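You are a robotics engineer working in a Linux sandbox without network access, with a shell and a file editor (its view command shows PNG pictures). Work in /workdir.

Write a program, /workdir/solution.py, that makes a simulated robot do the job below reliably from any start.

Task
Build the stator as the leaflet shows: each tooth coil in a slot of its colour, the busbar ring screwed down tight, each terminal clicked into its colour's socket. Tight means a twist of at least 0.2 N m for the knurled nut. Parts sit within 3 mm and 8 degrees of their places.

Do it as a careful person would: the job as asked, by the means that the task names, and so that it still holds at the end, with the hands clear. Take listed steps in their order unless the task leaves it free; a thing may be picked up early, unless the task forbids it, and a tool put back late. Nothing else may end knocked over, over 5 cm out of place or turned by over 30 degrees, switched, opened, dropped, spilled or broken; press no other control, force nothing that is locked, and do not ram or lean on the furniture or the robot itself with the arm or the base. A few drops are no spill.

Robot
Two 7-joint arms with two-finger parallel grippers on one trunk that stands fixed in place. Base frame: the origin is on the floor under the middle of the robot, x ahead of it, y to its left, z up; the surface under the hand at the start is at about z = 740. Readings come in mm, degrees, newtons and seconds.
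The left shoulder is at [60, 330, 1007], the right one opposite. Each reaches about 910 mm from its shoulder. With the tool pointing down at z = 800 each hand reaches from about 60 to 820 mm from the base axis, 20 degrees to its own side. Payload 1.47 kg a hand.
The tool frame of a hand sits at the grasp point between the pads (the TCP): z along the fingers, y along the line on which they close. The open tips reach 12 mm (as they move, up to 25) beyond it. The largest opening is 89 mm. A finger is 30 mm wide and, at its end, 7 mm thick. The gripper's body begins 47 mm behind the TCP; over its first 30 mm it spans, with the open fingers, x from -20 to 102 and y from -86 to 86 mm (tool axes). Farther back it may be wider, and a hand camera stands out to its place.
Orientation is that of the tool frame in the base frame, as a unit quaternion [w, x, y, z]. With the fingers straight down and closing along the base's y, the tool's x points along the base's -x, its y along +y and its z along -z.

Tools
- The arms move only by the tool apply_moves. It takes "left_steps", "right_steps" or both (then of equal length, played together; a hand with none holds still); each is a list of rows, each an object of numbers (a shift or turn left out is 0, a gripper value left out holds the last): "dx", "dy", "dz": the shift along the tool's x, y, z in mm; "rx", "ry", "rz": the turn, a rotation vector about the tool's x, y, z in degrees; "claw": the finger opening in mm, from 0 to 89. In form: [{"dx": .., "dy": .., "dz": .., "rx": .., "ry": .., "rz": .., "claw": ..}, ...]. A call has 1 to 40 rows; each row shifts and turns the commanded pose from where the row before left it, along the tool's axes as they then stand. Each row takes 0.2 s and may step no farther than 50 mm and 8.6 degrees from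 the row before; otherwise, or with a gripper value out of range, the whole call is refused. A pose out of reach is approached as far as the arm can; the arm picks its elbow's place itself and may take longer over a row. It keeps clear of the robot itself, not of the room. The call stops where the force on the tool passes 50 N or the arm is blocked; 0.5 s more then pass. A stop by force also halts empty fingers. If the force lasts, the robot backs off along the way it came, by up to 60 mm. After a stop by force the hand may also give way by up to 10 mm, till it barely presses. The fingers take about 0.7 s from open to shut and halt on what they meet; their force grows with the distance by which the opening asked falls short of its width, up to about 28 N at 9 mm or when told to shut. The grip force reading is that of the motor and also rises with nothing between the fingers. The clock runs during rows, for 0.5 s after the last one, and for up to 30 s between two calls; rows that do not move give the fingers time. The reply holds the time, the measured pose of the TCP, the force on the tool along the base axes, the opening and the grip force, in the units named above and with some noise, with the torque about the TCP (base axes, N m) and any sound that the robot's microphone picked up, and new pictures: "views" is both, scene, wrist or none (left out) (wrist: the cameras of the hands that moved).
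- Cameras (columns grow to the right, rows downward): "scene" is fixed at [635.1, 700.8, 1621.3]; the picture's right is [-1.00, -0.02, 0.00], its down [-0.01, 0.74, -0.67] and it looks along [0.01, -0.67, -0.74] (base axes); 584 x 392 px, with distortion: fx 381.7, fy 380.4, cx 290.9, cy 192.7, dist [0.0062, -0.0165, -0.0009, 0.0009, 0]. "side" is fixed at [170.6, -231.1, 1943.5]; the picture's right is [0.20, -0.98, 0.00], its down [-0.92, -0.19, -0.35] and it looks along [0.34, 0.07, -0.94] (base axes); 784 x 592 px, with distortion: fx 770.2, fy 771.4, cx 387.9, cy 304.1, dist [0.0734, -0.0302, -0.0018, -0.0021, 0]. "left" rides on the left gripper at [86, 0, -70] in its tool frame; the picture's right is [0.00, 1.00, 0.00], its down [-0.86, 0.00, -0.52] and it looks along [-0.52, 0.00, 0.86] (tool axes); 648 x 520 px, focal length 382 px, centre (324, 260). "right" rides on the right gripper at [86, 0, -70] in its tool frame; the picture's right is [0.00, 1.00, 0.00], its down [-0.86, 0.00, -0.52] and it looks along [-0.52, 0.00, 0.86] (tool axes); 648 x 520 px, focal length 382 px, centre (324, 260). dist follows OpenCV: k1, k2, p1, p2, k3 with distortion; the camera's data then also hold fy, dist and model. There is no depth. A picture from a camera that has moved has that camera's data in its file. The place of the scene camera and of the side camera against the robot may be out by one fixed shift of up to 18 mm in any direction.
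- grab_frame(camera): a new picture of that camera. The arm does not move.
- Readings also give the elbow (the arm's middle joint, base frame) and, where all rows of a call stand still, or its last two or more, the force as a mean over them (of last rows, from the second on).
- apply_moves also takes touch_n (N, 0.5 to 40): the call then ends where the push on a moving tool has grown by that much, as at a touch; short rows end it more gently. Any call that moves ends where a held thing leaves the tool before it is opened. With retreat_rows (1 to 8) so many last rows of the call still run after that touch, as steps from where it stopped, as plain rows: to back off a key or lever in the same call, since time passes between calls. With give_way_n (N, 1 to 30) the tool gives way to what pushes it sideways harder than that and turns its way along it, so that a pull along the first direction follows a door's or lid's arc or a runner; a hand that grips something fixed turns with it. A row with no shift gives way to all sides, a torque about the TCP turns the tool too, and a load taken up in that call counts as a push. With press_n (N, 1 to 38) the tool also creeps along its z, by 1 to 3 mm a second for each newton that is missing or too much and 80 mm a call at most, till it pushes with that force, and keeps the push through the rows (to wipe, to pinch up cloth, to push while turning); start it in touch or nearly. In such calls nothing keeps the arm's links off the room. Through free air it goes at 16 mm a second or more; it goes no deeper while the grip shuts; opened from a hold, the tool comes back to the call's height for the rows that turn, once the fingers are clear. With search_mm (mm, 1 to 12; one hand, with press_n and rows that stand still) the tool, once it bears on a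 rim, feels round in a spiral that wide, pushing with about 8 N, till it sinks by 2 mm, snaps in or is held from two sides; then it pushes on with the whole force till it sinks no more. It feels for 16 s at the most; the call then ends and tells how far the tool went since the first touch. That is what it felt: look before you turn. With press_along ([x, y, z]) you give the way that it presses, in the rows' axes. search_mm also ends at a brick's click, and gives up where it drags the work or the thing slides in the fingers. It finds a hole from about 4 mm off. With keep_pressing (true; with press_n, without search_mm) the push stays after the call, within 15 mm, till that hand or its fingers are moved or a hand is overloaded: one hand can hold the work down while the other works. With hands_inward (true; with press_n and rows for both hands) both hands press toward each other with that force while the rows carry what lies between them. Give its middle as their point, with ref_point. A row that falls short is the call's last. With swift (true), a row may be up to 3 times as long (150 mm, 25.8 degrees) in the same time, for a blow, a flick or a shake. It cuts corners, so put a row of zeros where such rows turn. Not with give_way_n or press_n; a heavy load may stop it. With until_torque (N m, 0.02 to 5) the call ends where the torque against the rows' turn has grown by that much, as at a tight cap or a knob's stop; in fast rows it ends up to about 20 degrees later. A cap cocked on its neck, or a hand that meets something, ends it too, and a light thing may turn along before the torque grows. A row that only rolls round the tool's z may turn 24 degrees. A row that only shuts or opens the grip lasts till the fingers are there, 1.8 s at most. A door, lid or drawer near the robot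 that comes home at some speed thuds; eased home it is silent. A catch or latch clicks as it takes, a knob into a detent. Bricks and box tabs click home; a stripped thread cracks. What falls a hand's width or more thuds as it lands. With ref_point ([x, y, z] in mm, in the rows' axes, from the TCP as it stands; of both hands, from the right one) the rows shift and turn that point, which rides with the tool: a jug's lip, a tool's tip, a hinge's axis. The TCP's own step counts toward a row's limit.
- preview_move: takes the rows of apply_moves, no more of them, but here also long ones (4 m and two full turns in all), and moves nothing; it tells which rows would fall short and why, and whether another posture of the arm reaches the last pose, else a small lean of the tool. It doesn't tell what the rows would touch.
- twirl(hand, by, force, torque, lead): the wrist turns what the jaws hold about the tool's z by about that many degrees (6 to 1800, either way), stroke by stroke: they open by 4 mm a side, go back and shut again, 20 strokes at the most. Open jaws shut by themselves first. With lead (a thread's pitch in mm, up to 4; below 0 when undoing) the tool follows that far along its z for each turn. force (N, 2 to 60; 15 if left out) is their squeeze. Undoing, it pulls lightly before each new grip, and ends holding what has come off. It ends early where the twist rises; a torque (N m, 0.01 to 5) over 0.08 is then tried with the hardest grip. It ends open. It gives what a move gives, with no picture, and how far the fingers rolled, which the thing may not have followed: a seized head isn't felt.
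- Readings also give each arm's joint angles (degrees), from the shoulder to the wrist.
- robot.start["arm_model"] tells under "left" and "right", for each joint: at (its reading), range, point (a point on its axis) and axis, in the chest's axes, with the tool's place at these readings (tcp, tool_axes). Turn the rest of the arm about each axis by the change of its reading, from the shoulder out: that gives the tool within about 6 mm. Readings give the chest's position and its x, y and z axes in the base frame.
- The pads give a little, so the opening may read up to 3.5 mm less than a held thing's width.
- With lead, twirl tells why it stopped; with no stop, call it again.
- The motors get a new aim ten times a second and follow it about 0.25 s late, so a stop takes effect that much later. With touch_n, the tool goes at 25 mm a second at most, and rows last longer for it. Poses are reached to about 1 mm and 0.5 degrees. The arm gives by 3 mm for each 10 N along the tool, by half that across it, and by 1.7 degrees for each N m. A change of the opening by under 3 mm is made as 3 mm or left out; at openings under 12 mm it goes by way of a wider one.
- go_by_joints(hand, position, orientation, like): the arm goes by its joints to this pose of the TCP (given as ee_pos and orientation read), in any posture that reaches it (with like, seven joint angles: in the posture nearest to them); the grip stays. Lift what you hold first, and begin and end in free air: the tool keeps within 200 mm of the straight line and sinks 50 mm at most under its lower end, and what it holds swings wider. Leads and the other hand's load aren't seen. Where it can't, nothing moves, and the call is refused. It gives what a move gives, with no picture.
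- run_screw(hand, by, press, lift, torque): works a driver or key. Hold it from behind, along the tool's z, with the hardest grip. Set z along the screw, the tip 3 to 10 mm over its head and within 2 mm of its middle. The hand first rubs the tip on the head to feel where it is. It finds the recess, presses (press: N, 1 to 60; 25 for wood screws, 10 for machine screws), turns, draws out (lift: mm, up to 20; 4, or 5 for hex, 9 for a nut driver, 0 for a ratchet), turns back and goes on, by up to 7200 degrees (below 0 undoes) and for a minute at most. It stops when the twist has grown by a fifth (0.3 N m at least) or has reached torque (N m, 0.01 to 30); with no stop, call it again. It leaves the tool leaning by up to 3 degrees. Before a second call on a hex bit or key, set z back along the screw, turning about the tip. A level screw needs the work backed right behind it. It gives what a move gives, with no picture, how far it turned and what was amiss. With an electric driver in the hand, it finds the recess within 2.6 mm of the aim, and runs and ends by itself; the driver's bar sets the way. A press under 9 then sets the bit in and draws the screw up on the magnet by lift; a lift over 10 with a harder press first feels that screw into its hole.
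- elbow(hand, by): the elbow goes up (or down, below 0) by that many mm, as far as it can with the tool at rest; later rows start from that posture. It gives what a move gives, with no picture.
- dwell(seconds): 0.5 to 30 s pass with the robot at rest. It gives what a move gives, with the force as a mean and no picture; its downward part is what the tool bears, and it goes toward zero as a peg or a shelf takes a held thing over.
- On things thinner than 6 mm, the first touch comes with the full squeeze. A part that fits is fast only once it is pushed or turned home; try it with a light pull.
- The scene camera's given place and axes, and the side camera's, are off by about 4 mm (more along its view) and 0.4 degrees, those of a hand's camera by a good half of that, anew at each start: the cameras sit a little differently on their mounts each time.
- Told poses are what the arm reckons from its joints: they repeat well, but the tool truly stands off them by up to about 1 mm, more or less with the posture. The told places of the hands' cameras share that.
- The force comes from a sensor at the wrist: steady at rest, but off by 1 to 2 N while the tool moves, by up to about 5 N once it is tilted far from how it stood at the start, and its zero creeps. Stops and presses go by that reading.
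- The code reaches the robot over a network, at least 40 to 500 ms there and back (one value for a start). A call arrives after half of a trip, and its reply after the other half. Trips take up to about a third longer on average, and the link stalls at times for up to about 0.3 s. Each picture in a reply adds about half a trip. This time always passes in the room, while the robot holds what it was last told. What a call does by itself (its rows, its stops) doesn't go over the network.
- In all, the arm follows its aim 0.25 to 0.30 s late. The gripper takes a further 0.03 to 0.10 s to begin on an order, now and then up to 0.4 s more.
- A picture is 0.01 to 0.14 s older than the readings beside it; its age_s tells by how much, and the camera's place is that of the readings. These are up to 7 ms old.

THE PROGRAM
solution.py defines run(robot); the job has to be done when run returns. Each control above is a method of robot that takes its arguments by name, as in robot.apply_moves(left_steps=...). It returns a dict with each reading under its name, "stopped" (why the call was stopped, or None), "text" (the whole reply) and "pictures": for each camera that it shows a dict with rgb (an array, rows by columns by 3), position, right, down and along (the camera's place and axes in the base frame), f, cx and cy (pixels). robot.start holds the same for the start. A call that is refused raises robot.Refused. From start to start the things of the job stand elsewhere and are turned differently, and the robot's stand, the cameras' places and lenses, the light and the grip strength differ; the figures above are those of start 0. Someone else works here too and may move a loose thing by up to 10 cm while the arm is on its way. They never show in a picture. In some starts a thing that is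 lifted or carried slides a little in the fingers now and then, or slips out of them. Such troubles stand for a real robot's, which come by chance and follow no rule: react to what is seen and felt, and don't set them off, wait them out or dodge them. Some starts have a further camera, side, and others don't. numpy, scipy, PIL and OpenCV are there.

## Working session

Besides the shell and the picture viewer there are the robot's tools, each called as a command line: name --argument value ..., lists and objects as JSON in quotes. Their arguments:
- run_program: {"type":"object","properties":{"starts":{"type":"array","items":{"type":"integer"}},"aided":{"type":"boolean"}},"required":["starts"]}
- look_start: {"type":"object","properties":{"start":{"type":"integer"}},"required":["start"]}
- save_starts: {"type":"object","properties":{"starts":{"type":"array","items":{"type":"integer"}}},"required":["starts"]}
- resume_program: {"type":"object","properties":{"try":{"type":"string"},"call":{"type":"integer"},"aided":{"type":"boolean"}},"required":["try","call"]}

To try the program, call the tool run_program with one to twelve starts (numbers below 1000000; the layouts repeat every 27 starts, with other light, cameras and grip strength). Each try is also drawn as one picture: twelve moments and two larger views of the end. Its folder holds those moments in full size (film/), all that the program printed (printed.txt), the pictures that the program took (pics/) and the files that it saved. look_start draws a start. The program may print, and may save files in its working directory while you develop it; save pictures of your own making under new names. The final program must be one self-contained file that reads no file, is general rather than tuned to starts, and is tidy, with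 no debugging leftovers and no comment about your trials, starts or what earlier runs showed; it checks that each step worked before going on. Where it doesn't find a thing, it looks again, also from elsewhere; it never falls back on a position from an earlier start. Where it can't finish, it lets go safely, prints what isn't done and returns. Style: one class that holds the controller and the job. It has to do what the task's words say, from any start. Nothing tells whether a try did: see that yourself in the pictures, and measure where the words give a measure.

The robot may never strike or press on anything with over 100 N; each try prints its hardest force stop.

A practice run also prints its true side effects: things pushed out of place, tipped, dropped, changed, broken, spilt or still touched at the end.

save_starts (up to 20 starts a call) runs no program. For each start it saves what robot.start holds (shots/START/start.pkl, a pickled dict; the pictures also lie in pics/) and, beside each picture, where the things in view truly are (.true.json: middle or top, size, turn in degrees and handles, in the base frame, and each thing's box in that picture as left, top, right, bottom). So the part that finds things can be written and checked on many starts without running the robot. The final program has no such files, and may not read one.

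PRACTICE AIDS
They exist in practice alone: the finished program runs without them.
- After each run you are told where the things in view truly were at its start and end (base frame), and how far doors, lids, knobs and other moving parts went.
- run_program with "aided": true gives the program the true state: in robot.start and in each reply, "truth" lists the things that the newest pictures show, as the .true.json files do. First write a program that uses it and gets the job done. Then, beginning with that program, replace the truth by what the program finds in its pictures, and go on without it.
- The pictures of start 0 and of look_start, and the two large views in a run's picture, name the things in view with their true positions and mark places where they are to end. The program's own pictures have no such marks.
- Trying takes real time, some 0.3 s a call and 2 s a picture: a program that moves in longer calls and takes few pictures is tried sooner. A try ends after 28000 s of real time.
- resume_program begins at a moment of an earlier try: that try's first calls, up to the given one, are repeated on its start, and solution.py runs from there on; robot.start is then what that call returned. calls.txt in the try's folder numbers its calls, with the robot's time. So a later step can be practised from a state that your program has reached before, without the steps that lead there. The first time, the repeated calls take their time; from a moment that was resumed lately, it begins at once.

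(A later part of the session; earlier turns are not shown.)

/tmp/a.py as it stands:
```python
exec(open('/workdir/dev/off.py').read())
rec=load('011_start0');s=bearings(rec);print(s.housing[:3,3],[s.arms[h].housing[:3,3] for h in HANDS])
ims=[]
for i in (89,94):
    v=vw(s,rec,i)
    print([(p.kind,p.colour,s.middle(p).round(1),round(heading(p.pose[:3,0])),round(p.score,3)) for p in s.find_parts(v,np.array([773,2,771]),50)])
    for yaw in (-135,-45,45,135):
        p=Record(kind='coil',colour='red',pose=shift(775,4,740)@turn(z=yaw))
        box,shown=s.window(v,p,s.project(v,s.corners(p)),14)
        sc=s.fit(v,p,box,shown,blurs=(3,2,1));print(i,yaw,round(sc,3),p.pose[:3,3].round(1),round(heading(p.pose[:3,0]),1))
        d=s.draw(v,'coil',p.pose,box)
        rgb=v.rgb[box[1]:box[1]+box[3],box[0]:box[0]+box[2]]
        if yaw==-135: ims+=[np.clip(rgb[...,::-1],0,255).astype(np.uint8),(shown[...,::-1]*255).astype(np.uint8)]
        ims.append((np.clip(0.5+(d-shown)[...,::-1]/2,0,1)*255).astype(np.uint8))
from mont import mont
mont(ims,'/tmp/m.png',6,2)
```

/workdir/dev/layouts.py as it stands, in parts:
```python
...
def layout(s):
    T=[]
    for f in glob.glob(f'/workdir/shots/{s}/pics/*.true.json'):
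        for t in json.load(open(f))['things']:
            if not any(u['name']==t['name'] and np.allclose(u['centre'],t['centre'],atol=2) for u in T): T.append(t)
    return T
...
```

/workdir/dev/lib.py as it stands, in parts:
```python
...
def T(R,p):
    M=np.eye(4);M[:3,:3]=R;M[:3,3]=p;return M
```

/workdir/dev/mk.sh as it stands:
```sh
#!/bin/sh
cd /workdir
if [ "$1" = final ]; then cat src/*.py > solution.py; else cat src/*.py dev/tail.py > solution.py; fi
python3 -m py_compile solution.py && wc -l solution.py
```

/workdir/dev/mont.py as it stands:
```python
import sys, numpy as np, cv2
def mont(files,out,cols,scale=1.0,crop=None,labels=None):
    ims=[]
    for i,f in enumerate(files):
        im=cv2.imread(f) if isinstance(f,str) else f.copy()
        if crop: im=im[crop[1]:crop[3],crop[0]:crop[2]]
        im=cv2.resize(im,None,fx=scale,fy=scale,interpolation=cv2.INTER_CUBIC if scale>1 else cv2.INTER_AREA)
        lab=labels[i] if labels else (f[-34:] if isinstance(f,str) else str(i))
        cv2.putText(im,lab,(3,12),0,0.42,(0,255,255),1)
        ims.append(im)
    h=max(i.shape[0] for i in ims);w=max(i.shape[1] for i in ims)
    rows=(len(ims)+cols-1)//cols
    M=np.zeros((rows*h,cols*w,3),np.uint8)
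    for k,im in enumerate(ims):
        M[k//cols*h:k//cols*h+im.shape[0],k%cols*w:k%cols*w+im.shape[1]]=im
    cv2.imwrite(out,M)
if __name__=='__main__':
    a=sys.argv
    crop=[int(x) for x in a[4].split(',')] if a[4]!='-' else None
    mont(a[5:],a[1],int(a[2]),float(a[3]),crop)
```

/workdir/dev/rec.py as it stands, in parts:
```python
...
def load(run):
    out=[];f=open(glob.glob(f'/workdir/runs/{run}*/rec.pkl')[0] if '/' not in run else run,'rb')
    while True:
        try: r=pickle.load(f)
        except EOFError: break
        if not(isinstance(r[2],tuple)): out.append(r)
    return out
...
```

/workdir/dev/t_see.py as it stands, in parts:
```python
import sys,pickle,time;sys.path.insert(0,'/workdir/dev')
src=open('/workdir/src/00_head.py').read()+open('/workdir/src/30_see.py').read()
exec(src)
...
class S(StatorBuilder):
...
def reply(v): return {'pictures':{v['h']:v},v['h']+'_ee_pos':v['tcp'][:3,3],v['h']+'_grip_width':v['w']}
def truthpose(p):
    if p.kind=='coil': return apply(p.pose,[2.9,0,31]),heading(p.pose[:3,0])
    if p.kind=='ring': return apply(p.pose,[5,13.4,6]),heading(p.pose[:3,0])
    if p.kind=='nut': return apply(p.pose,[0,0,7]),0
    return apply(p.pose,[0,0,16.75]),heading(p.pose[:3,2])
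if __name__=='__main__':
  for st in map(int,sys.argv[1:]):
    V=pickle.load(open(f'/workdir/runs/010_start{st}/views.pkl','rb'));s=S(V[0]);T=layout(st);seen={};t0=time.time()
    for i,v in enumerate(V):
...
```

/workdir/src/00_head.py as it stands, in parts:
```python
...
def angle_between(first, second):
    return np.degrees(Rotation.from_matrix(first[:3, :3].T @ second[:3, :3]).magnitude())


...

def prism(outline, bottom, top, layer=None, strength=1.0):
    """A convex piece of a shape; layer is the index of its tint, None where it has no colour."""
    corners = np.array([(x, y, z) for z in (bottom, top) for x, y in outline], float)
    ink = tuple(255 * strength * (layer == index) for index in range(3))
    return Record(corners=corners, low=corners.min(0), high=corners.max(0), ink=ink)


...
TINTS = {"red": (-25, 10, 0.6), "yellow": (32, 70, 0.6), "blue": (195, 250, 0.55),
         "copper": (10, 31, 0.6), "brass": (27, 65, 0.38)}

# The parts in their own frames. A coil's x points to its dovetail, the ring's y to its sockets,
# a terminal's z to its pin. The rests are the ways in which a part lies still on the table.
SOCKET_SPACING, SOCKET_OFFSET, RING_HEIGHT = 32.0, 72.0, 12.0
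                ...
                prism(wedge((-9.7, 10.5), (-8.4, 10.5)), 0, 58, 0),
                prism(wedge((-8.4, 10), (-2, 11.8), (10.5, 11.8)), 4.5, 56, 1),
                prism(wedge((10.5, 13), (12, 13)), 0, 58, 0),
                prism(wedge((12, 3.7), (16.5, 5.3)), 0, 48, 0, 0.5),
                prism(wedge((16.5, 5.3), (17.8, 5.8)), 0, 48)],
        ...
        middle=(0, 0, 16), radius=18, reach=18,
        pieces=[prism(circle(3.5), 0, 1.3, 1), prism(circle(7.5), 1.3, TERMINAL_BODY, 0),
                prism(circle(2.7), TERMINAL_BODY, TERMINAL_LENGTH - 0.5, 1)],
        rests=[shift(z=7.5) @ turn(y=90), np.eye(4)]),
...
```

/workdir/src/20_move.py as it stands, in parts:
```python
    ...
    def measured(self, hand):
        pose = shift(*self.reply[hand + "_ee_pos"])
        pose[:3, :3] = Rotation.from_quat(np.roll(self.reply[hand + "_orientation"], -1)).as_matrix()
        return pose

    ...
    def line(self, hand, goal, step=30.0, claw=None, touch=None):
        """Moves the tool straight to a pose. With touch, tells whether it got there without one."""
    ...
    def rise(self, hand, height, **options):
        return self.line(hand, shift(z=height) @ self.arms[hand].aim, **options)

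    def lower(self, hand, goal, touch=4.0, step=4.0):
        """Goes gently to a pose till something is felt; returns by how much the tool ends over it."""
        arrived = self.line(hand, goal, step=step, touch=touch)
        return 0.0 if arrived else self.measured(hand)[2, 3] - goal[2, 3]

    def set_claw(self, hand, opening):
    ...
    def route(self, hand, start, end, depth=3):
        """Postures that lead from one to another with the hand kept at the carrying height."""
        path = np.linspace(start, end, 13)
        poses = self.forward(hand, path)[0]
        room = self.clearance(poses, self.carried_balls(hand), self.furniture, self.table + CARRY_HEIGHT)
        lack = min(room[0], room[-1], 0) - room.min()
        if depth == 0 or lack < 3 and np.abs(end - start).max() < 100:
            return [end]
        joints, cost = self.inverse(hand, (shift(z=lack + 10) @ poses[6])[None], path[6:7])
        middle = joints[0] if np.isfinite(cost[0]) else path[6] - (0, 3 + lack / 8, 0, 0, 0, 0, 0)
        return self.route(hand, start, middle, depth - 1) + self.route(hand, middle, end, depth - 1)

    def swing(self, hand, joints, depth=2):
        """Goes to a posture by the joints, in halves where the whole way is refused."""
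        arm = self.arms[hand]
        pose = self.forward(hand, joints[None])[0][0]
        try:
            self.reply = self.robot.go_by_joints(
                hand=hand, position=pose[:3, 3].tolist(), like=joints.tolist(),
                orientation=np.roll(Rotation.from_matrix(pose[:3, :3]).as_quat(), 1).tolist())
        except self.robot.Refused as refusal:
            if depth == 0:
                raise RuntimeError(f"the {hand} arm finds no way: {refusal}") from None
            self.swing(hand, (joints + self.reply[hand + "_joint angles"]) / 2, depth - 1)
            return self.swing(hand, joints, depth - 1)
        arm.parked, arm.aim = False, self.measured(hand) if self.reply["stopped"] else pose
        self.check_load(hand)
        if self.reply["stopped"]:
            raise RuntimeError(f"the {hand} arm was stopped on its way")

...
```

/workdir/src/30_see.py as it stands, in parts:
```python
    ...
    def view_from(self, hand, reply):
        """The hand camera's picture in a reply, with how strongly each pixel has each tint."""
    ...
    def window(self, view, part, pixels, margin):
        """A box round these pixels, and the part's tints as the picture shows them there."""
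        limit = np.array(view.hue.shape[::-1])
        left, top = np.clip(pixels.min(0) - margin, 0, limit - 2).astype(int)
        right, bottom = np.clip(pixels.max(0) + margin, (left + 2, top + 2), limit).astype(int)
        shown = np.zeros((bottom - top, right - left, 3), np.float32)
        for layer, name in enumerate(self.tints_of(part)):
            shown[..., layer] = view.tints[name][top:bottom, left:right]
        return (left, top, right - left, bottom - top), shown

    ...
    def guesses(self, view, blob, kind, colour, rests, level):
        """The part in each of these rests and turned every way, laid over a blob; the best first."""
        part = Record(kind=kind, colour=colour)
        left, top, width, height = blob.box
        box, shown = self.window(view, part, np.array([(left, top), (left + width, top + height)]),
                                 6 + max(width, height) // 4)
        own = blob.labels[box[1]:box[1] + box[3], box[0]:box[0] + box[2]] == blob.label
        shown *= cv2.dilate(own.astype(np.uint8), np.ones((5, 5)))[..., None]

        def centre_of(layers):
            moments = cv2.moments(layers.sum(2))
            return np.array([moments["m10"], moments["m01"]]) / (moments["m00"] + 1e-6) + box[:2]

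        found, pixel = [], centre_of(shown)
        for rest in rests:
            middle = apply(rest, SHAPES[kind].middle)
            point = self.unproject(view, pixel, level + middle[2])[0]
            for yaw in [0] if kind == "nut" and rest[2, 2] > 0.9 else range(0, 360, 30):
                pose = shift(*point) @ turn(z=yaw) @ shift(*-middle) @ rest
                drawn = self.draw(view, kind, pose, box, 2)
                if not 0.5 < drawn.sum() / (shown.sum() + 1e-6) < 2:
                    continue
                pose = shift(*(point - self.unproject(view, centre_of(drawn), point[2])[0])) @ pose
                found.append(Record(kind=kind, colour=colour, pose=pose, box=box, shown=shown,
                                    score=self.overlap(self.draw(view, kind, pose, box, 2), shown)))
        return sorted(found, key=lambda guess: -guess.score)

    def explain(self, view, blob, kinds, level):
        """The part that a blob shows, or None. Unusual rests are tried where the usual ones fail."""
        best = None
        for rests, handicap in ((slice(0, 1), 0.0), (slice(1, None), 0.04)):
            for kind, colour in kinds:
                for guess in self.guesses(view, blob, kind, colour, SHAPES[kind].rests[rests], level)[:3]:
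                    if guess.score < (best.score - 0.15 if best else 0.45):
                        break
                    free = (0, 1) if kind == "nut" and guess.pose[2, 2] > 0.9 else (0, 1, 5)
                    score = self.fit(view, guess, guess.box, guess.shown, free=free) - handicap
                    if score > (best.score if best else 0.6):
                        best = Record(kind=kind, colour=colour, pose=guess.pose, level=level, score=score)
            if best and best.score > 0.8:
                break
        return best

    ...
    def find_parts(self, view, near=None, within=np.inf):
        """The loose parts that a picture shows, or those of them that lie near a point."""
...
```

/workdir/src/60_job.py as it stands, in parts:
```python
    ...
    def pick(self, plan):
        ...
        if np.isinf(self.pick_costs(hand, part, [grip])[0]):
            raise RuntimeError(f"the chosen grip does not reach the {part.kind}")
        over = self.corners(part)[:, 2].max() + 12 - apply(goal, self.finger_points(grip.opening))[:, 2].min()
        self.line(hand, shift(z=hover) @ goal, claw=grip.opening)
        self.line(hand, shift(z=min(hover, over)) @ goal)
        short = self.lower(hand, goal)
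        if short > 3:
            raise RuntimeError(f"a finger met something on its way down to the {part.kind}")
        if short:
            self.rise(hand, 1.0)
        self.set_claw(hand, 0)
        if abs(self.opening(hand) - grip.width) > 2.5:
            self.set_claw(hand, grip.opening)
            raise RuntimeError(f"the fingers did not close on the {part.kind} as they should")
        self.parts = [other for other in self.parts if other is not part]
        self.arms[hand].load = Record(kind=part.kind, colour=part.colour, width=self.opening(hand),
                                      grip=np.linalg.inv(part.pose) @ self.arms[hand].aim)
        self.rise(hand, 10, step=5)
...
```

View /tmp/m.png

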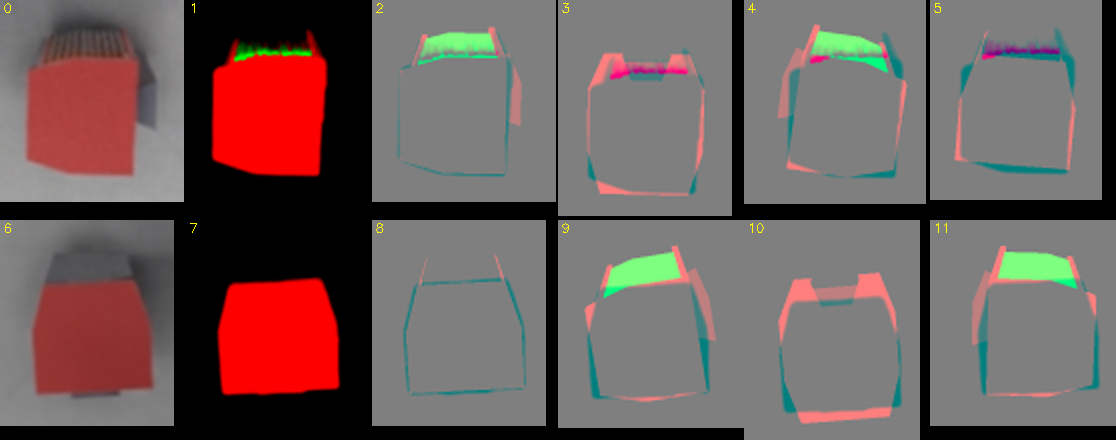

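```bash
cd /workdir && python3 - <<'EOF'
import re
p='src/00_head.py';s=open(p).read()
s=s.replace('''def prism(outline, bottom, top, layer=None, strength=1.0):
    """A convex piece of a shape; layer is the index of its tint, None where it has no colour."""
    corners = np.array([(x, y, z) for z in (bottom, top) for x, y in outline], float)
''','''def prism(outline, bottom, top, layer=None, strength=1.0):
    """A convex piece of a shape; layer is the index of its tint, None where it has no colour."""
    corners = np.array([(x, y, z) for z in (bottom, top) for x, y in outline], float)
''')
s=s.replace("4.5, 56, 1),","4.5, 56, 1, COPPER_WEIGHT),").replace("0, 1.3, 1),","0, 1.3, 1, COPPER_WEIGHT),").replace("TERMINAL_LENGTH - 0.5, 1)]","TERMINAL_LENGTH - 0.5, 1, COPPER_WEIGHT)]")
s=s.replace("0, 48, 0, 0.5),","0, 48, 0, DOVE),")
s=s.replace('''"brass": (27, 65, 0.38)}
''','''"brass": (27, 65, 0.38)}
import os
COPPER_WEIGHT = float(os.environ.get("CW",0.4));DOVE=float(os.environ.get("DV",0.3))
''')
open(p,'w').write(s)
p='src/30_see.py';s=open(p).read()
s=s.replace("view.tints[name][top:bottom, left:right]\n","view.tints[name][top:bottom, left:right] * (COPPER_WEIGHT if name == \"copper\" else 1)\n")
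s=s.replace('''        return sorted(found, key=lambda guess: -guess.score)
''','''        distinct = []
        for guess in sorted(found, key=lambda guess: -guess.score):
            if all(angle_between(guess.pose, other.pose) > 45 for other in distinct):
                distinct.append(guess)
        return distinct[:4]
''').replace("level)[:3]:","level):")
open(p,'w').write(s)
EOF
cat > dev/t_see2.py <<'EOF'
exec(open('/workdir/dev/t_see.py').read().split("if __name__")[0])
A=[];bad=[];F=[];miss=0
for st in (1,2,3,4,7,8):
    V=pickle.load(open(f'/workdir/runs/010_start{st}/views.pkl','rb'));s=S(V[0]);T=layout(st);seen=set()
    for i,v in enumerate(V):
        view=s.view_from(v['h'],reply(v))
        for p in s.find_parts(view):
            c,y=truthpose(p)
            k=min(range(len(T)),key=lambda k:np.linalg.norm(c[:2]-T[k]['centre'][:2]));t=T[k];d=np.linalg.norm(c[:2]-t['centre'][:2])
            ok=d<12 and p.kind in t['name'] and (p.colour or '') in t['name'] and abs(c[2]-t['centre'][2])<3
            dy=0 if p.kind=='nut' else (y-t['yaw']+180)%360-180
            if ok:
                A.append((p.score,d,abs(dy)));seen.add(k)
                if abs(dy)>10: bad.append((p.kind[0],round(p.score,2),round(dy)))
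            else: F.append((p.kind,round(p.score,2)))
    miss+=sum(k not in seen and 'holder' not in t['name'] for k,t in enumerate(T))
A=np.array(A);print(COPPER_WEIGHT,DOVE,len(A),np.percentile(A[:,0],[0,10,50]).round(2),np.percentile(A[:,1],[50,90]).round(1),np.percentile(A[:,2],[50,90]).round(1),'miss',miss,'F',F,'bad',bad)
EOF
(CW=1 DV=0.5 python3 dev/t_see2.py; CW=0.6 DV=0.3 python3 dev/t_see2.py;CW=0.6 DV=0.0 python3 dev/t_see2.py) & (CW=0.4 DV=0.3 python3 dev/t_see2.py; CW=0.25 DV=0.3 python3 dev/t_see2.py; CW=0.4 DV=0.15 python3 dev/t_see2.py); wait; python3 /tmp/a.py
```

```text
1.0 0.5 238 [0.67 0.77 0.85] [3.4 6.1] [0.7 6.3] miss 0 F [('terminal', 0.62), ('terminal', 0.63), ('terminal', 0.62), ('terminal', 0.64), ('terminal', 0.64), ('terminal', 0.66), ('terminal', 0.66)] bad [('c', 0.83, 93), ('c', 0.78, 11), ('c', 0.74, -24), ('c', 0.85, -93), ('c', 0.79, 86), ('c', 0.8, 88), ('c', 0.74, -23), ('c', 0.89, -90), ('c', 0.82, -89), ('c', 0.87, 92), ('c', 0.8, 13), ('c', 0.76, -18), ('c', 0.76, -102), ('c', 0.8, -97), ('t', 0.76, -178), ('c', 0.8, 94), ('c', 0.75, -23), ('c', 0.86, -93), ('c', 0.77, 11), ('c', 0.88, -93), ('c', 0.8, 89)]
0.4 0.3 237 [0.71 0.81 0.87] [3.3 6.1] [0.6 2.8] miss 0 F [('terminal', 0.86), ('terminal', 0.66), ('terminal', 0.68), ('terminal', 0.67), ('terminal', 0.7), ('terminal', 0.71), ('terminal', 0.73), ('terminal', 0.71)] bad [('c', 0.83, 93), ('c', 0.85, -94), ('c', 0.89, -90), ('c', 0.86, 92), ('c', 0.83, -92), ('c', 0.81, 95), ('c', 0.86, -91), ('c', 0.87, -94), ('c', 0.81, 88)]
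0.6 0.3 237 [0.7  0.79 0.86] [3.3 6.1] [0.6 3.5] miss 0 F [('terminal', 0.84), ('terminal', 0.65), ('terminal', 0.66), ('terminal', 0.65), ('terminal', 0.67), ('terminal', 0.69), ('terminal', 0.7), ('terminal', 0.69)] bad [('c', 0.83, 93), ('c', 0.85, -94), ('c', 0.89, -90), ('c', 0.83, -88), ('c', 0.86, 92), ('c', 0.8, -10), ('c', 0.77, -99), ('c', 0.82, -93), ('c', 0.81, 95), ('c', 0.86, -92), ('c', 0.87, -94), ('c', 0.81, 88)]
0.25 0.3 237 [0.71 0.82 0.87] [3.3 6. ] [0.6 2.4] miss 0 F [('terminal', 0.88), ('terminal', 0.68), ('terminal', 0.69), ('terminal', 0.68), ('terminal', 0.71), ('terminal', 0.73), ('terminal', 0.74), ('terminal', 0.73)] bad [('c', 0.89, -90), ('c', 0.86, 92), ('c', 0.84, -92), ('c', 0.82, 96), ('c', 0.86, -91)]
0.6 0.0 237 [0.7  0.79 0.86] [3.3 6.1] [0.6 3.5] miss 0 F [('terminal', 0.84), ('terminal', 0.65), ('terminal', 0.66), ('terminal', 0.65), ('terminal', 0.67), ('terminal', 0.69), ('terminal', 0.7), ('terminal', 0.69)] bad [('c', 0.82, 93), ('c', 0.84, -93), ('c', 0.78, 173), ('c', 0.88, -90), ('c', 0.83, -89), ('c', 0.85, 92), ('c', 0.8, -10), ('c', 0.77, -99), ('c', 0.82, -93), ('c', 0.81, 95), ('c', 0.82, 177), ('c', 0.85, -91), ('c', 0.8, 88)]
0.4 0.15 237 [0.71 0.8  0.87] [3.3 6.1] [0.6 3. ] miss 0 F [('terminal', 0.86), ('terminal', 0.66), ('terminal', 0.68), ('terminal', 0.67), ('terminal', 0.7), ('terminal', 0.71), ('terminal', 0.73), ('terminal', 0.71)] bad [('c', 0.83, 93), ('c', 0.84, -93), ('c', 0.88, -89), ('c', 0.84, -89), ('c', 0.86, 91), ('c', 0.78, -97), ('c', 0.83, -93), ('c', 0.81, 95), ('c', 0.8, 177), ('c', 0.85, -91), ('c', 0.81, 89)]
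[580.08641129 -99.93641271 739.92410923] [array([580.08641129, -99.93641271, 739.92410923]), array([ 580.52872122, -100.13182225,  740.45402406])]
[('coil', 'red', array([775.9,   4.1, 770.9]), -135, 0.888)]
89 -135 0.888 [775.9   4.1 740. ] -135.2
89 -45 0.843 [774.4   4.9 740. ] -45.0
89 45 0.818 [775.3   3.6 740. ] 38.6
89 135 0.841 [775.9   3.6 740. ] 131.1
[('coil', 'red', array([776. ,   3.6, 770.9]), -136, 0.937)]
94 -135 0.938 [776.1   3.7 740. ] -135.7
94 -45 0.809 [775.5   3.7 740. ] -41.5
94 45 0.79 [774.6   2.1 740. ] 46.6
94 135 0.809 [776.1   3.1 740. ] 130.1
```

```bash
cd /workdir && python3 - <<'EOF'
def sub(p,a,b,n=1):
    s=open(p).read();assert s.count(a)>=1,(p,a);open(p,'w').write(s.replace(a,b))
sub('src/00_head.py','''import os
COPPER_WEIGHT = float(os.environ.get("CW",0.4));DOVE=float(os.environ.get("DV",0.3))
''','''COPPER_WEIGHT = 0.3     # its colour fades at a slant, so it counts for less in a match
''')
sub('src/00_head.py','DOVE','0.3')
sub('src/20_move.py','lack = min(room[0], room[-1], 0) - room.min()','lack = max(0, min(room[0], room[-1], 0) - room.min())')
sub('src/20_move.py','''        arrived = self.line(hand, goal, step=step, touch=touch)
        return 0.0 if arrived else self.measured(hand)[2, 3] - goal[2, 3]
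''','''        self.line(hand, goal, step=step, touch=touch)
        return self.measured(hand)[2, 3] - goal[2, 3]
''')
sub('src/60_job.py','''        if short:
            self.rise(hand, 1.0)''','''        if self.reply["stopped"]:
            self.rise(hand, 1.0)''')
EOF
cat > dev/ed.py <<'EOF'
def sub(p,a,b):
    p='/workdir/src/'+p if not p.startswith('/') else p
    s=open(p).read();assert s.count(a)==1,(p,s.count(a),a);open(p,'w').write(s.replace(a,b))
def cut(p,a,b,new):
    """replace from the start of a up to (not including) b; b None = to the end"""
    p='/workdir/src/'+p
    s=open(p).read();i=s.index(a);j=len(s) if b is None else s.index(b,i+1);open(p,'w').write(s[:i]+new+s[j:])
EOF
dev/mk.sh
```

```text
1226 solution.py
```

run_program --starts '[0]' --aided true

```text
start 0: the program ran to its end; ended at 1102 s after 527 calls; force stops 0; side effects: none; picture: runs/012_start0/film.png
truly, at the start (base frame, mm): red tooth coil middle [773.0, 2.0, 771.0], turned -135.0 degrees; yellow tooth coil middle [440.0, -283.0, 771.0], turned 118.0 degrees; blue tooth coil middle [519.0, 333.0, 771.0], turned 179.0 degrees; red tooth coil middle [456.0, -123.0, 771.0], turned 55.0 degrees; yellow tooth coil middle [509.0, 176.0, 771.0], turned 2.0 degrees; blue tooth coil middle [681.0, 292.0, 771.0], turned 106.0 degrees; red tooth coil middle [785.0, 90.0, 771.0], turned 74.0 degrees; yellow tooth coil middle [591.0, 181.0, 771.0], turned -169.0 degrees; blue tooth coil middle [481.0, -345.0, 771.0], turned -112.0 degrees; busbar ring middle [736.0, -505.0, 746.0], turned 120.0 degrees; knurled nut middle [637.0, 379.0, 747.0], turned -25.0 degrees; knurled nut middle [628.0, 241.0, 747.0], turned 174.0 degrees; red terminal middle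 [563.0, 72.0, 747.0], turned 112.0 degrees; yellow terminal middle [542.0, 250.0, 747.0], turned 89.0 degrees; blue terminal middle [592.0, 330.0, 747.0], turned -77.0 degrees; terminal holder middle [715.0, 160.0, 747.0], turned -90.0 degrees
truly, at the end (base frame, mm): red tooth coil middle [557.0, -140.0, 785.0], turned -119.0 degrees; yellow tooth coil middle [537.0, -84.0, 785.0], turned 160.0 degrees; blue tooth coil middle [536.0, -115.0, 785.0], turned -158.0 degrees; red tooth coil middle [557.0, -60.0, 785.0], turned 122.0 degrees; yellow tooth coil middle [588.0, -145.0, 785.0], turned -79.0 degrees; blue tooth coil middle [588.0, -55.0, 785.0], turned 81.0 degrees; red tooth coil middle [627.0, -100.0, 785.0], turned 1.0 degrees; yellow tooth coil middle [615.0, -70.0, 785.0], turned 39.0 degrees; blue tooth coil middle [616.0, -130.0, 785.0], turned -40.0 degrees; busbar ring middle [593.0, -104.0, 822.0], turned -90.0 degrees; knurled nut middle [580.0, -10.0, 835.0], turned -79.0 degrees; knurled nut middle [580.0, -200.0, 835.0], turned 44.0 degrees; red terminal middle [652.0, -67.0, 835.0], turned 88.0 degrees; yellow terminal middle [652.0, -99.0, 835.0], turned 104.0 degrees; blue terminal middle [652.0, -131.0, 835.0], turned -156.0 degrees
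Trouble: the coil slipped out of the fingers
Trouble: the ring does not lie as it was last seen
Trouble: the terminal slipped out of the fingers
calls 527 t 1102 cpu 16
```

```bash
cd /workdir && grep -n -B7 -A2 "PRINT" runs/012_start0/log.txt | cut -c1-200; grep -n "STOP\|heard\|twirl\|tighten" runs/012_start0/log.txt | cut -c1-175 | sed 's/stopped in row//'
```

```text
89-89 t=143 L fill>pick>snap n=1 p=[770.4, 9.2, 869.3] F=[0.8, 0.3, 0.6] w=88.8  
90-90 t=145 L fill>pick>line n=1 p=[771.2, 9.0, 869.1] F=[0.7, 0.2, 0.7] w=37.6  
91-91 t=146 L fill>pick>line n=1 p=[771.4, 8.9, 843.6] F=[0.5, 0.4, 0.8] w=37.6  
92-92 t=149 L fill>pick>lower>line n=6 p=[771.7, 9.0, 819.1] F=[0.6, 0.2, 0.8] w=37.6  
93-93 t=150 L fill>pick>set_claw n=1 p=[771.7, 8.9, 819.1] F=[0.9, -0.1, 0.9] w=24.3  
94-94 t=151 L fill>pick>rise>line n=2 p=[771.9, 9.4, 831.2] F=[-0.5, 1.0, 4.1] w=22.1  
95-95 t=152 L fill>pick>rise_clear>rise>line n=4 p=[771.4, 8.8, 836.0] F=[0.6, 0.0, 0.8] w=0.0 STOP stopped in row 1 (left hand): the held thing left the tool;  
96:PRINT Trouble: the coil slipped out of the fingers
97-96 t=153 L fill>survey>look_from>travel>rise_clear>rise>line n=2 p=[771.3, 8.7, 893.5] F=[0.7, 0.1, 0.4] w=0.0  
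98-97 t=155 L fill>survey>look_from>travel>swing n=0 p=[621.4, 539.6, 1102.4] F=[0.5, 0.4, 0.4] w=0.0  
--
269-268 t=418 L fill>fit_coil>feel>line n=1 p=[539.7, -115.0, 855.7] F=[0.0, 0.6, 0.2] w=0.0  
270-269 t=421 L fill>fit_coil>feel>lower>line n=11 p=[539.7, -114.8, 840.4] F=[-0.2, 0.8, 0.7] w=0.0 STOP stopped in row 11 (left hand): the force on the tool changed 
271-270 t=422 L fill>pick>work_with>park>travel>rise_clear>rise>line n=2 p=[540.1, -114.3, 889.8] F=[-0.2, 0.4, -0.8] w=0.0  
272-271 t=425 L fill>pick>work_with>park>travel>swing n=0 p=[380.6, 559.6, 1087.2] F=[-0.1, 0.7, -0.1] w=0.0  
273-272 t=427 R fill>pick>travel>swing n=0 p=[698.0, -532.8, 889.5] F=[0.1, -0.2, -0.7] w=0.0  
274-273 t=429 R fill>pick>line n=3 p=[697.7, -533.0, 814.4] F=[0.2, -0.1, -0.3] w=88.8  
275-274 t=430 R fill>pick>snap n=1 p=[698.0, -533.2, 814.1] F=[0.0, -0.2, -0.3] w=88.8  
276:PRINT Trouble: the ring does not lie as it was last seen
277-275 t=432 R fill>survey>look_from>work_with>park>travel>rise_clear>rise>line n=3 p=[697.9, -533.3, 877.4] F=[0.1, -0.2, -0.3] w=88.8  
278-276 t=435 R fill>survey>look_from>work_with>park>travel>swing n=0 p=[380.7, -560.6, 1086.7] F=[0.1, 0.0, -0.5] w=88.8  
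--
473-471 t=1021 L fill>pick>snap n=1 p=[558.5, 130.0, 818.4] F=[-0.5, 1.6, -1.1] w=88.8  
474-472 t=1022 L fill>pick>line n=1 p=[556.7, 132.6, 818.4] F=[-0.7, 2.2, -1.6] w=27.5  
475-473 t=1023 L fill>pick>line n=1 p=[556.4, 132.1, 794.2] F=[-0.4, 1.6, -1.4] w=27.5  
476-474 t=1025 L fill>pick>lower>line n=7 p=[556.6, 132.6, 767.9] F=[-0.7, 1.7, -1.0] w=27.5  
477-475 t=1026 L fill>pick>set_claw n=1 p=[556.6, 132.5, 768.0] F=[-0.5, 1.7, -1.0] w=14.7  
478-476 t=1027 L fill>pick>rise>line n=2 p=[556.4, 132.5, 778.1] F=[-0.5, 1.6, -1.5] w=14.7  
479-477 t=1029 L fill>pick>rise_clear>rise>line n=4 p=[556.3, 132.5, 894.6] F=[-0.5, 1.8, -1.2] w=0.0 STOP stopped in row 4 (left hand): the held thing left the tool;  heard: thud
480:PRINT Trouble: the terminal slipped out of the fingers
481-478 t=1031 L fill>survey>look_from>travel>swing n=0 p=[629.9, 215.7, 960.1] F=[0.0, 0.9, -0.8] w=0.0  
482-479 t=1033 L fill>survey>look_from>travel>swing n=0 p=[711.2, 360.7, 1103.8] F=[0.6, 1.4, -0.3] w=0.0  
64:64 t=105 R fill>fit_coil>feel>lower>line n=11 p=[559.4, -62.4, 840.9] F=[-0.3, 0.2, 0.9] w=0.0 STOP  11 (right hand): the force on the tool change 
85:85 t=138 L fill>fit_coil>feel>lower>line n=11 p=[623.5, -102.7, 844.5] F=[0.4, 0.2, 1.4] w=0.0 STOP  11 (left hand): the force on the tool changed 
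95:95 t=152 L fill>pick>rise_clear>rise>line n=4 p=[771.4, 8.8, 836.0] F=[0.6, 0.0, 0.8] w=0.0 STOP  1 (left hand): the held thing left the tool;  
135:134 t=214 L fill>fit_coil>feel>lower>line n=11 p=[561.6, -138.4, 844.3] F=[0.8, 0.3, 1.3] w=0.0 STOP  11 (left hand): the force on the tool changed 
155:154 t=245 R fill>fit_coil>feel>lower>line n=11 p=[540.3, -85.9, 840.6] F=[-0.6, -0.3, 0.8] w=0.0 STOP  11 (right hand): the force on the tool change 
174:173 t=275 R fill>fit_coil>feel>lower>line n=11 p=[588.3, -142.6, 840.7] F=[0.2, -0.2, 0.1] w=0.0 STOP  11 (right hand): the force on the tool change 
196:195 t=310 L fill>fit_coil>feel>lower>line n=11 p=[613.5, -72.2, 840.4] F=[-0.2, 0.5, 0.8] w=0.0 STOP  11 (left hand): the force on the tool changed 
215:214 t=343 L fill>fit_coil>feel>lower>line n=11 p=[587.6, -57.2, 840.3] F=[0.1, 0.5, 1.1] w=0.0 STOP  11 (left hand): the force on the tool changed 
231:230 t=368 R fill>fit_coil>sink>lower>line n=19 p=[613.7, -128.4, 850.4] F=[-0.3, -0.8, -2.2] w=24.3 STOP  19 (right hand): the force on the tool change 
234:233 t=371 R fill>fit_coil>sink>lower>line n=4 p=[613.9, -128.3, 850.4] F=[-1.9, -0.9, -2.7] w=24.3 STOP  3 (right hand): the force on the tool changed 
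237:236 t=374 R fill>fit_coil>sink>lower>line n=4 p=[614.1, -128.3, 853.8] F=[-2.4, -1.9, -1.0] w=24.3 STOP  3 (right hand): the force on the tool changed 
240:239 t=377 R fill>fit_coil>sink>lower>line n=5 p=[613.2, -127.7, 851.4] F=[-1.2, -2.3, -1.2] w=24.3 STOP  4 (right hand): the force on the tool changed 
243:242 t=380 R fill>fit_coil>sink>lower>line n=4 p=[612.8, -127.8, 846.8] F=[1.6, -0.7, -2.7] w=24.3 STOP  4 (right hand): the force on the tool changed 
250:249 t=389 R fill>fit_coil>feel>lower>line n=11 p=[613.4, -127.7, 840.8] F=[0.1, -0.2, -0.1] w=0.0 STOP  11 (right hand): the force on the tool change 
270:269 t=421 L fill>fit_coil>feel>lower>line n=11 p=[539.7, -114.8, 840.4] F=[-0.2, 0.8, 0.7] w=0.0 STOP  11 (left hand): the force on the tool changed 
318:316 t=498 R fill>fit_ring>feel>lower>line n=11 p=[629.2, -92.6, 856.0] F=[0.1, -0.1, 0.5] w=0.0 STOP  11 (right hand): the force on the tool change 
334:332 t=521 L fill>fit_nut>sink>lower>line n=5 p=[579.4, -9.7, 867.8] F=[-0.2, 0.7, -0.6] w=25.6 STOP  4 (left hand): the force on the tool changed  
337:335 t=523 L fill>fit_nut>sink>lower>line n=4 p=[581.4, -9.9, 870.4] F=[0.2, 0.6, 0.0] w=25.6 STOP  3 (left hand): the force on the tool changed  
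340:338 t=526 L fill>fit_nut>sink>lower>line n=5 p=[580.7, -9.0, 869.7] F=[-0.7, 0.7, -0.2] w=25.6 STOP  4 (left hand): the force on the tool changed  
343:341 t=530 L fill>fit_nut>sink>lower>line n=4 p=[579.7, -9.3, 867.8] F=[-0.4, 0.6, -0.8] w=25.6 STOP  4 (left hand): the force on the tool changed  
348:346 t=535 L tighten>travel>rise_clear>rise>line n=1 p=[578.7, -8.8, 891.2] F=[-0.1, 0.6, -0.4] w=34.4  
349:347 t=536 L tighten>travel>swing n=0 p=[580.0, -10.0, 892.7] F=[-0.2, 0.8, -0.5] w=34.4  
350:348 t=536 L tighten>set_claw n=1 p=[580.1, -10.1, 892.8] F=[-0.3, 0.8, -0.4] w=38.4  
351:349 t=539 L tighten>lower>line n=9 p=[580.1, -9.8, 857.3] F=[-0.2, 0.8, -0.3] w=38.4  
352:350 t=601 L tighten n=0 p=[579.7, -10.0, 855.1] F=[0.0, 0.8, -0.2] w=38.1  fingers rolled: 1070.0 | strokes: 7
353:351 t=607 L tighten>line n=25 p=[579.8, -10.1, 857.1] F=[-0.5, 0.9, -0.4] w=38.1  
354:352 t=669 L tighten n=0 p=[580.1, -10.3, 854.2] F=[-0.2, 0.5, 0.2] w=38.1  fingers rolled: 1080.0 | strokes: 7
355:353 t=672 L tighten>line n=26 p=[579.2, -11.6, 854.8] F=[-0.1, 0.7, 0.1] w=38.1  
356:354 t=693 L tighten n=0 p=[579.9, -10.8, 854.2] F=[-0.1, 0.5, 0.0] w=38.1 STOP the twist at the wrist rose to the torque asked for fingers rolled: 21.0 | strokes: 2 | stop
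357:355 t=694 L tighten>rise>line n=1 p=[580.2, -10.5, 879.0] F=[-0.5, 0.7, 0.3] w=38.1  
358:356 t=695 L tighten>feel>line n=1 p=[568.1, -9.4, 882.2] F=[0.0, 0.6, -0.1] w=0.0  
359:357 t=698 L tighten>feel>lower>line n=11 p=[568.1, -9.3, 866.4] F=[-0.2, 0.9, 0.4] w=0.0 STOP  11 (left hand): the force on the tool changed 
377:375 t=725 L fill>fit_nut>sink>lower>line n=5 p=[577.3, -196.2, 871.6] F=[-0.1, 1.3, 0.3] w=25.6 STOP  5 (left hand): the force on the tool changed  
380:378 t=728 L fill>fit_nut>sink>lower>line n=4 p=[578.9, -196.4, 873.3] F=[0.2, 0.9, 0.6] w=25.6 STOP  3 (left hand): the force on the tool changed  
383:381 t=731 L fill>fit_nut>sink>lower>line n=5 p=[577.5, -195.5, 872.1] F=[-0.6, 0.9, 0.3] w=25.6 STOP  5 (left hand): the force on the tool changed  
386:384 t=734 L fill>fit_nut>sink>lower>line n=4 p=[577.2, -195.5, 871.7] F=[-0.4, 1.1, 0.4] w=25.6 STOP  4 (left hand): the force on the tool changed  
391:389 t=740 L tighten>work_with>park>travel>rise_clear>rise>line n=1 p=[576.4, -195.1, 893.9] F=[0.2, 0.6, 0.9] w=33.6  
392:390 t=743 L tighten>work_with>park>travel>swing n=0 p=[381.0, 559.2, 1087.0] F=[-0.3, 0.5, 0.2] w=33.6  
393:391 t=744 R tighten>travel>swing n=0 p=[580.3, -199.4, 892.7] F=[0.4, -0.1, -0.7] w=0.0  
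394:392 t=746 R tighten>set_claw n=1 p=[581.1, -200.5, 892.9] F=[0.1, -0.2, -1.1] w=38.1  
395:393 t=748 R tighten>lower>line n=9 p=[581.1, -200.5, 857.7] F=[0.2, 0.0, -1.1] w=38.1  
396:394 t=810 R tighten n=0 p=[580.4, -200.3, 855.7] F=[0.2, 0.0, -0.5] w=38.1  fingers rolled: 1080.0 | strokes: 7
397:395 t=813 R tighten>line n=26 p=[580.5, -201.0, 855.9] F=[0.4, 0.3, -0.9] w=38.1  
398:396 t=873 R tighten n=0 p=[579.9, -200.6, 853.2] F=[0.0, 0.4, -0.8] w=38.1  fingers rolled: 880.0 | strokes: 6
399:397 t=874 R tighten>line n=23 p=[579.9, -199.6, 853.5] F=[0.1, 0.6, -0.6] w=38.1  
400:398 t=908 R tighten n=0 p=[579.5, -200.0, 853.4] F=[0.1, 0.3, -0.6] w=38.1 STOP the twist at the wrist rose to the torque asked for fingers rolled: 213.0 | strokes: 4 | st
401:399 t=909 R tighten>rise>line n=1 p=[580.0, -199.4, 878.8] F=[0.3, 0.4, -0.6] w=38.1  
402:400 t=910 R tighten>feel>line n=1 p=[572.0, -209.7, 882.7] F=[0.2, 0.7, -1.0] w=0.0  
403:401 t=912 R tighten>feel>lower>line n=11 p=[572.2, -209.6, 866.6] F=[0.0, 0.2, -0.5] w=0.0 STOP  10 (right hand): the force on the tool change 
427:425 t=947 L fill>fit_terminal>push_down n=10 p=[633.3, -136.6, 858.6] F=[-8.8, 9.7, 21.5] w=14.7  heard: snap
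450:448 t=985 R fill>fit_terminal>push_down n=10 p=[647.7, -80.5, 858.8] F=[-7.8, -3.1, 21.1] w=14.7  heard: snap
466:464 t=1011 L fill>set_down>lower>line n=9 p=[570.8, 150.7, 766.4] F=[0.1, 0.7, 0.0] w=33.6 STOP  9 (left hand): the force on the tool changed  
479:477 t=1029 L fill>pick>rise_clear>rise>line n=4 p=[556.3, 132.5, 894.6] F=[-0.5, 1.8, -1.2] w=0.0 STOP  4 (left hand): the held thing left the tool;  heard: 
519:516 t=1086 L fill>fit_terminal>sink>lower>line n=5 p=[652.3, -47.3, 865.2] F=[0.8, 1.4, 0.3] w=14.7 STOP  5 (left hand): the force on the tool changed  
522:519 t=1089 L fill>fit_terminal>sink>lower>line n=3 p=[652.9, -47.0, 865.3] F=[0.1, 1.5, 0.5] w=14.7 STOP  3 (left hand): the force on the tool changed  
526:523 t=1095 L fill>fit_terminal>push_down n=10 p=[652.7, -47.0, 857.6] F=[-12.7, 7.5, 21.5] w=15.2  heard: snap
```

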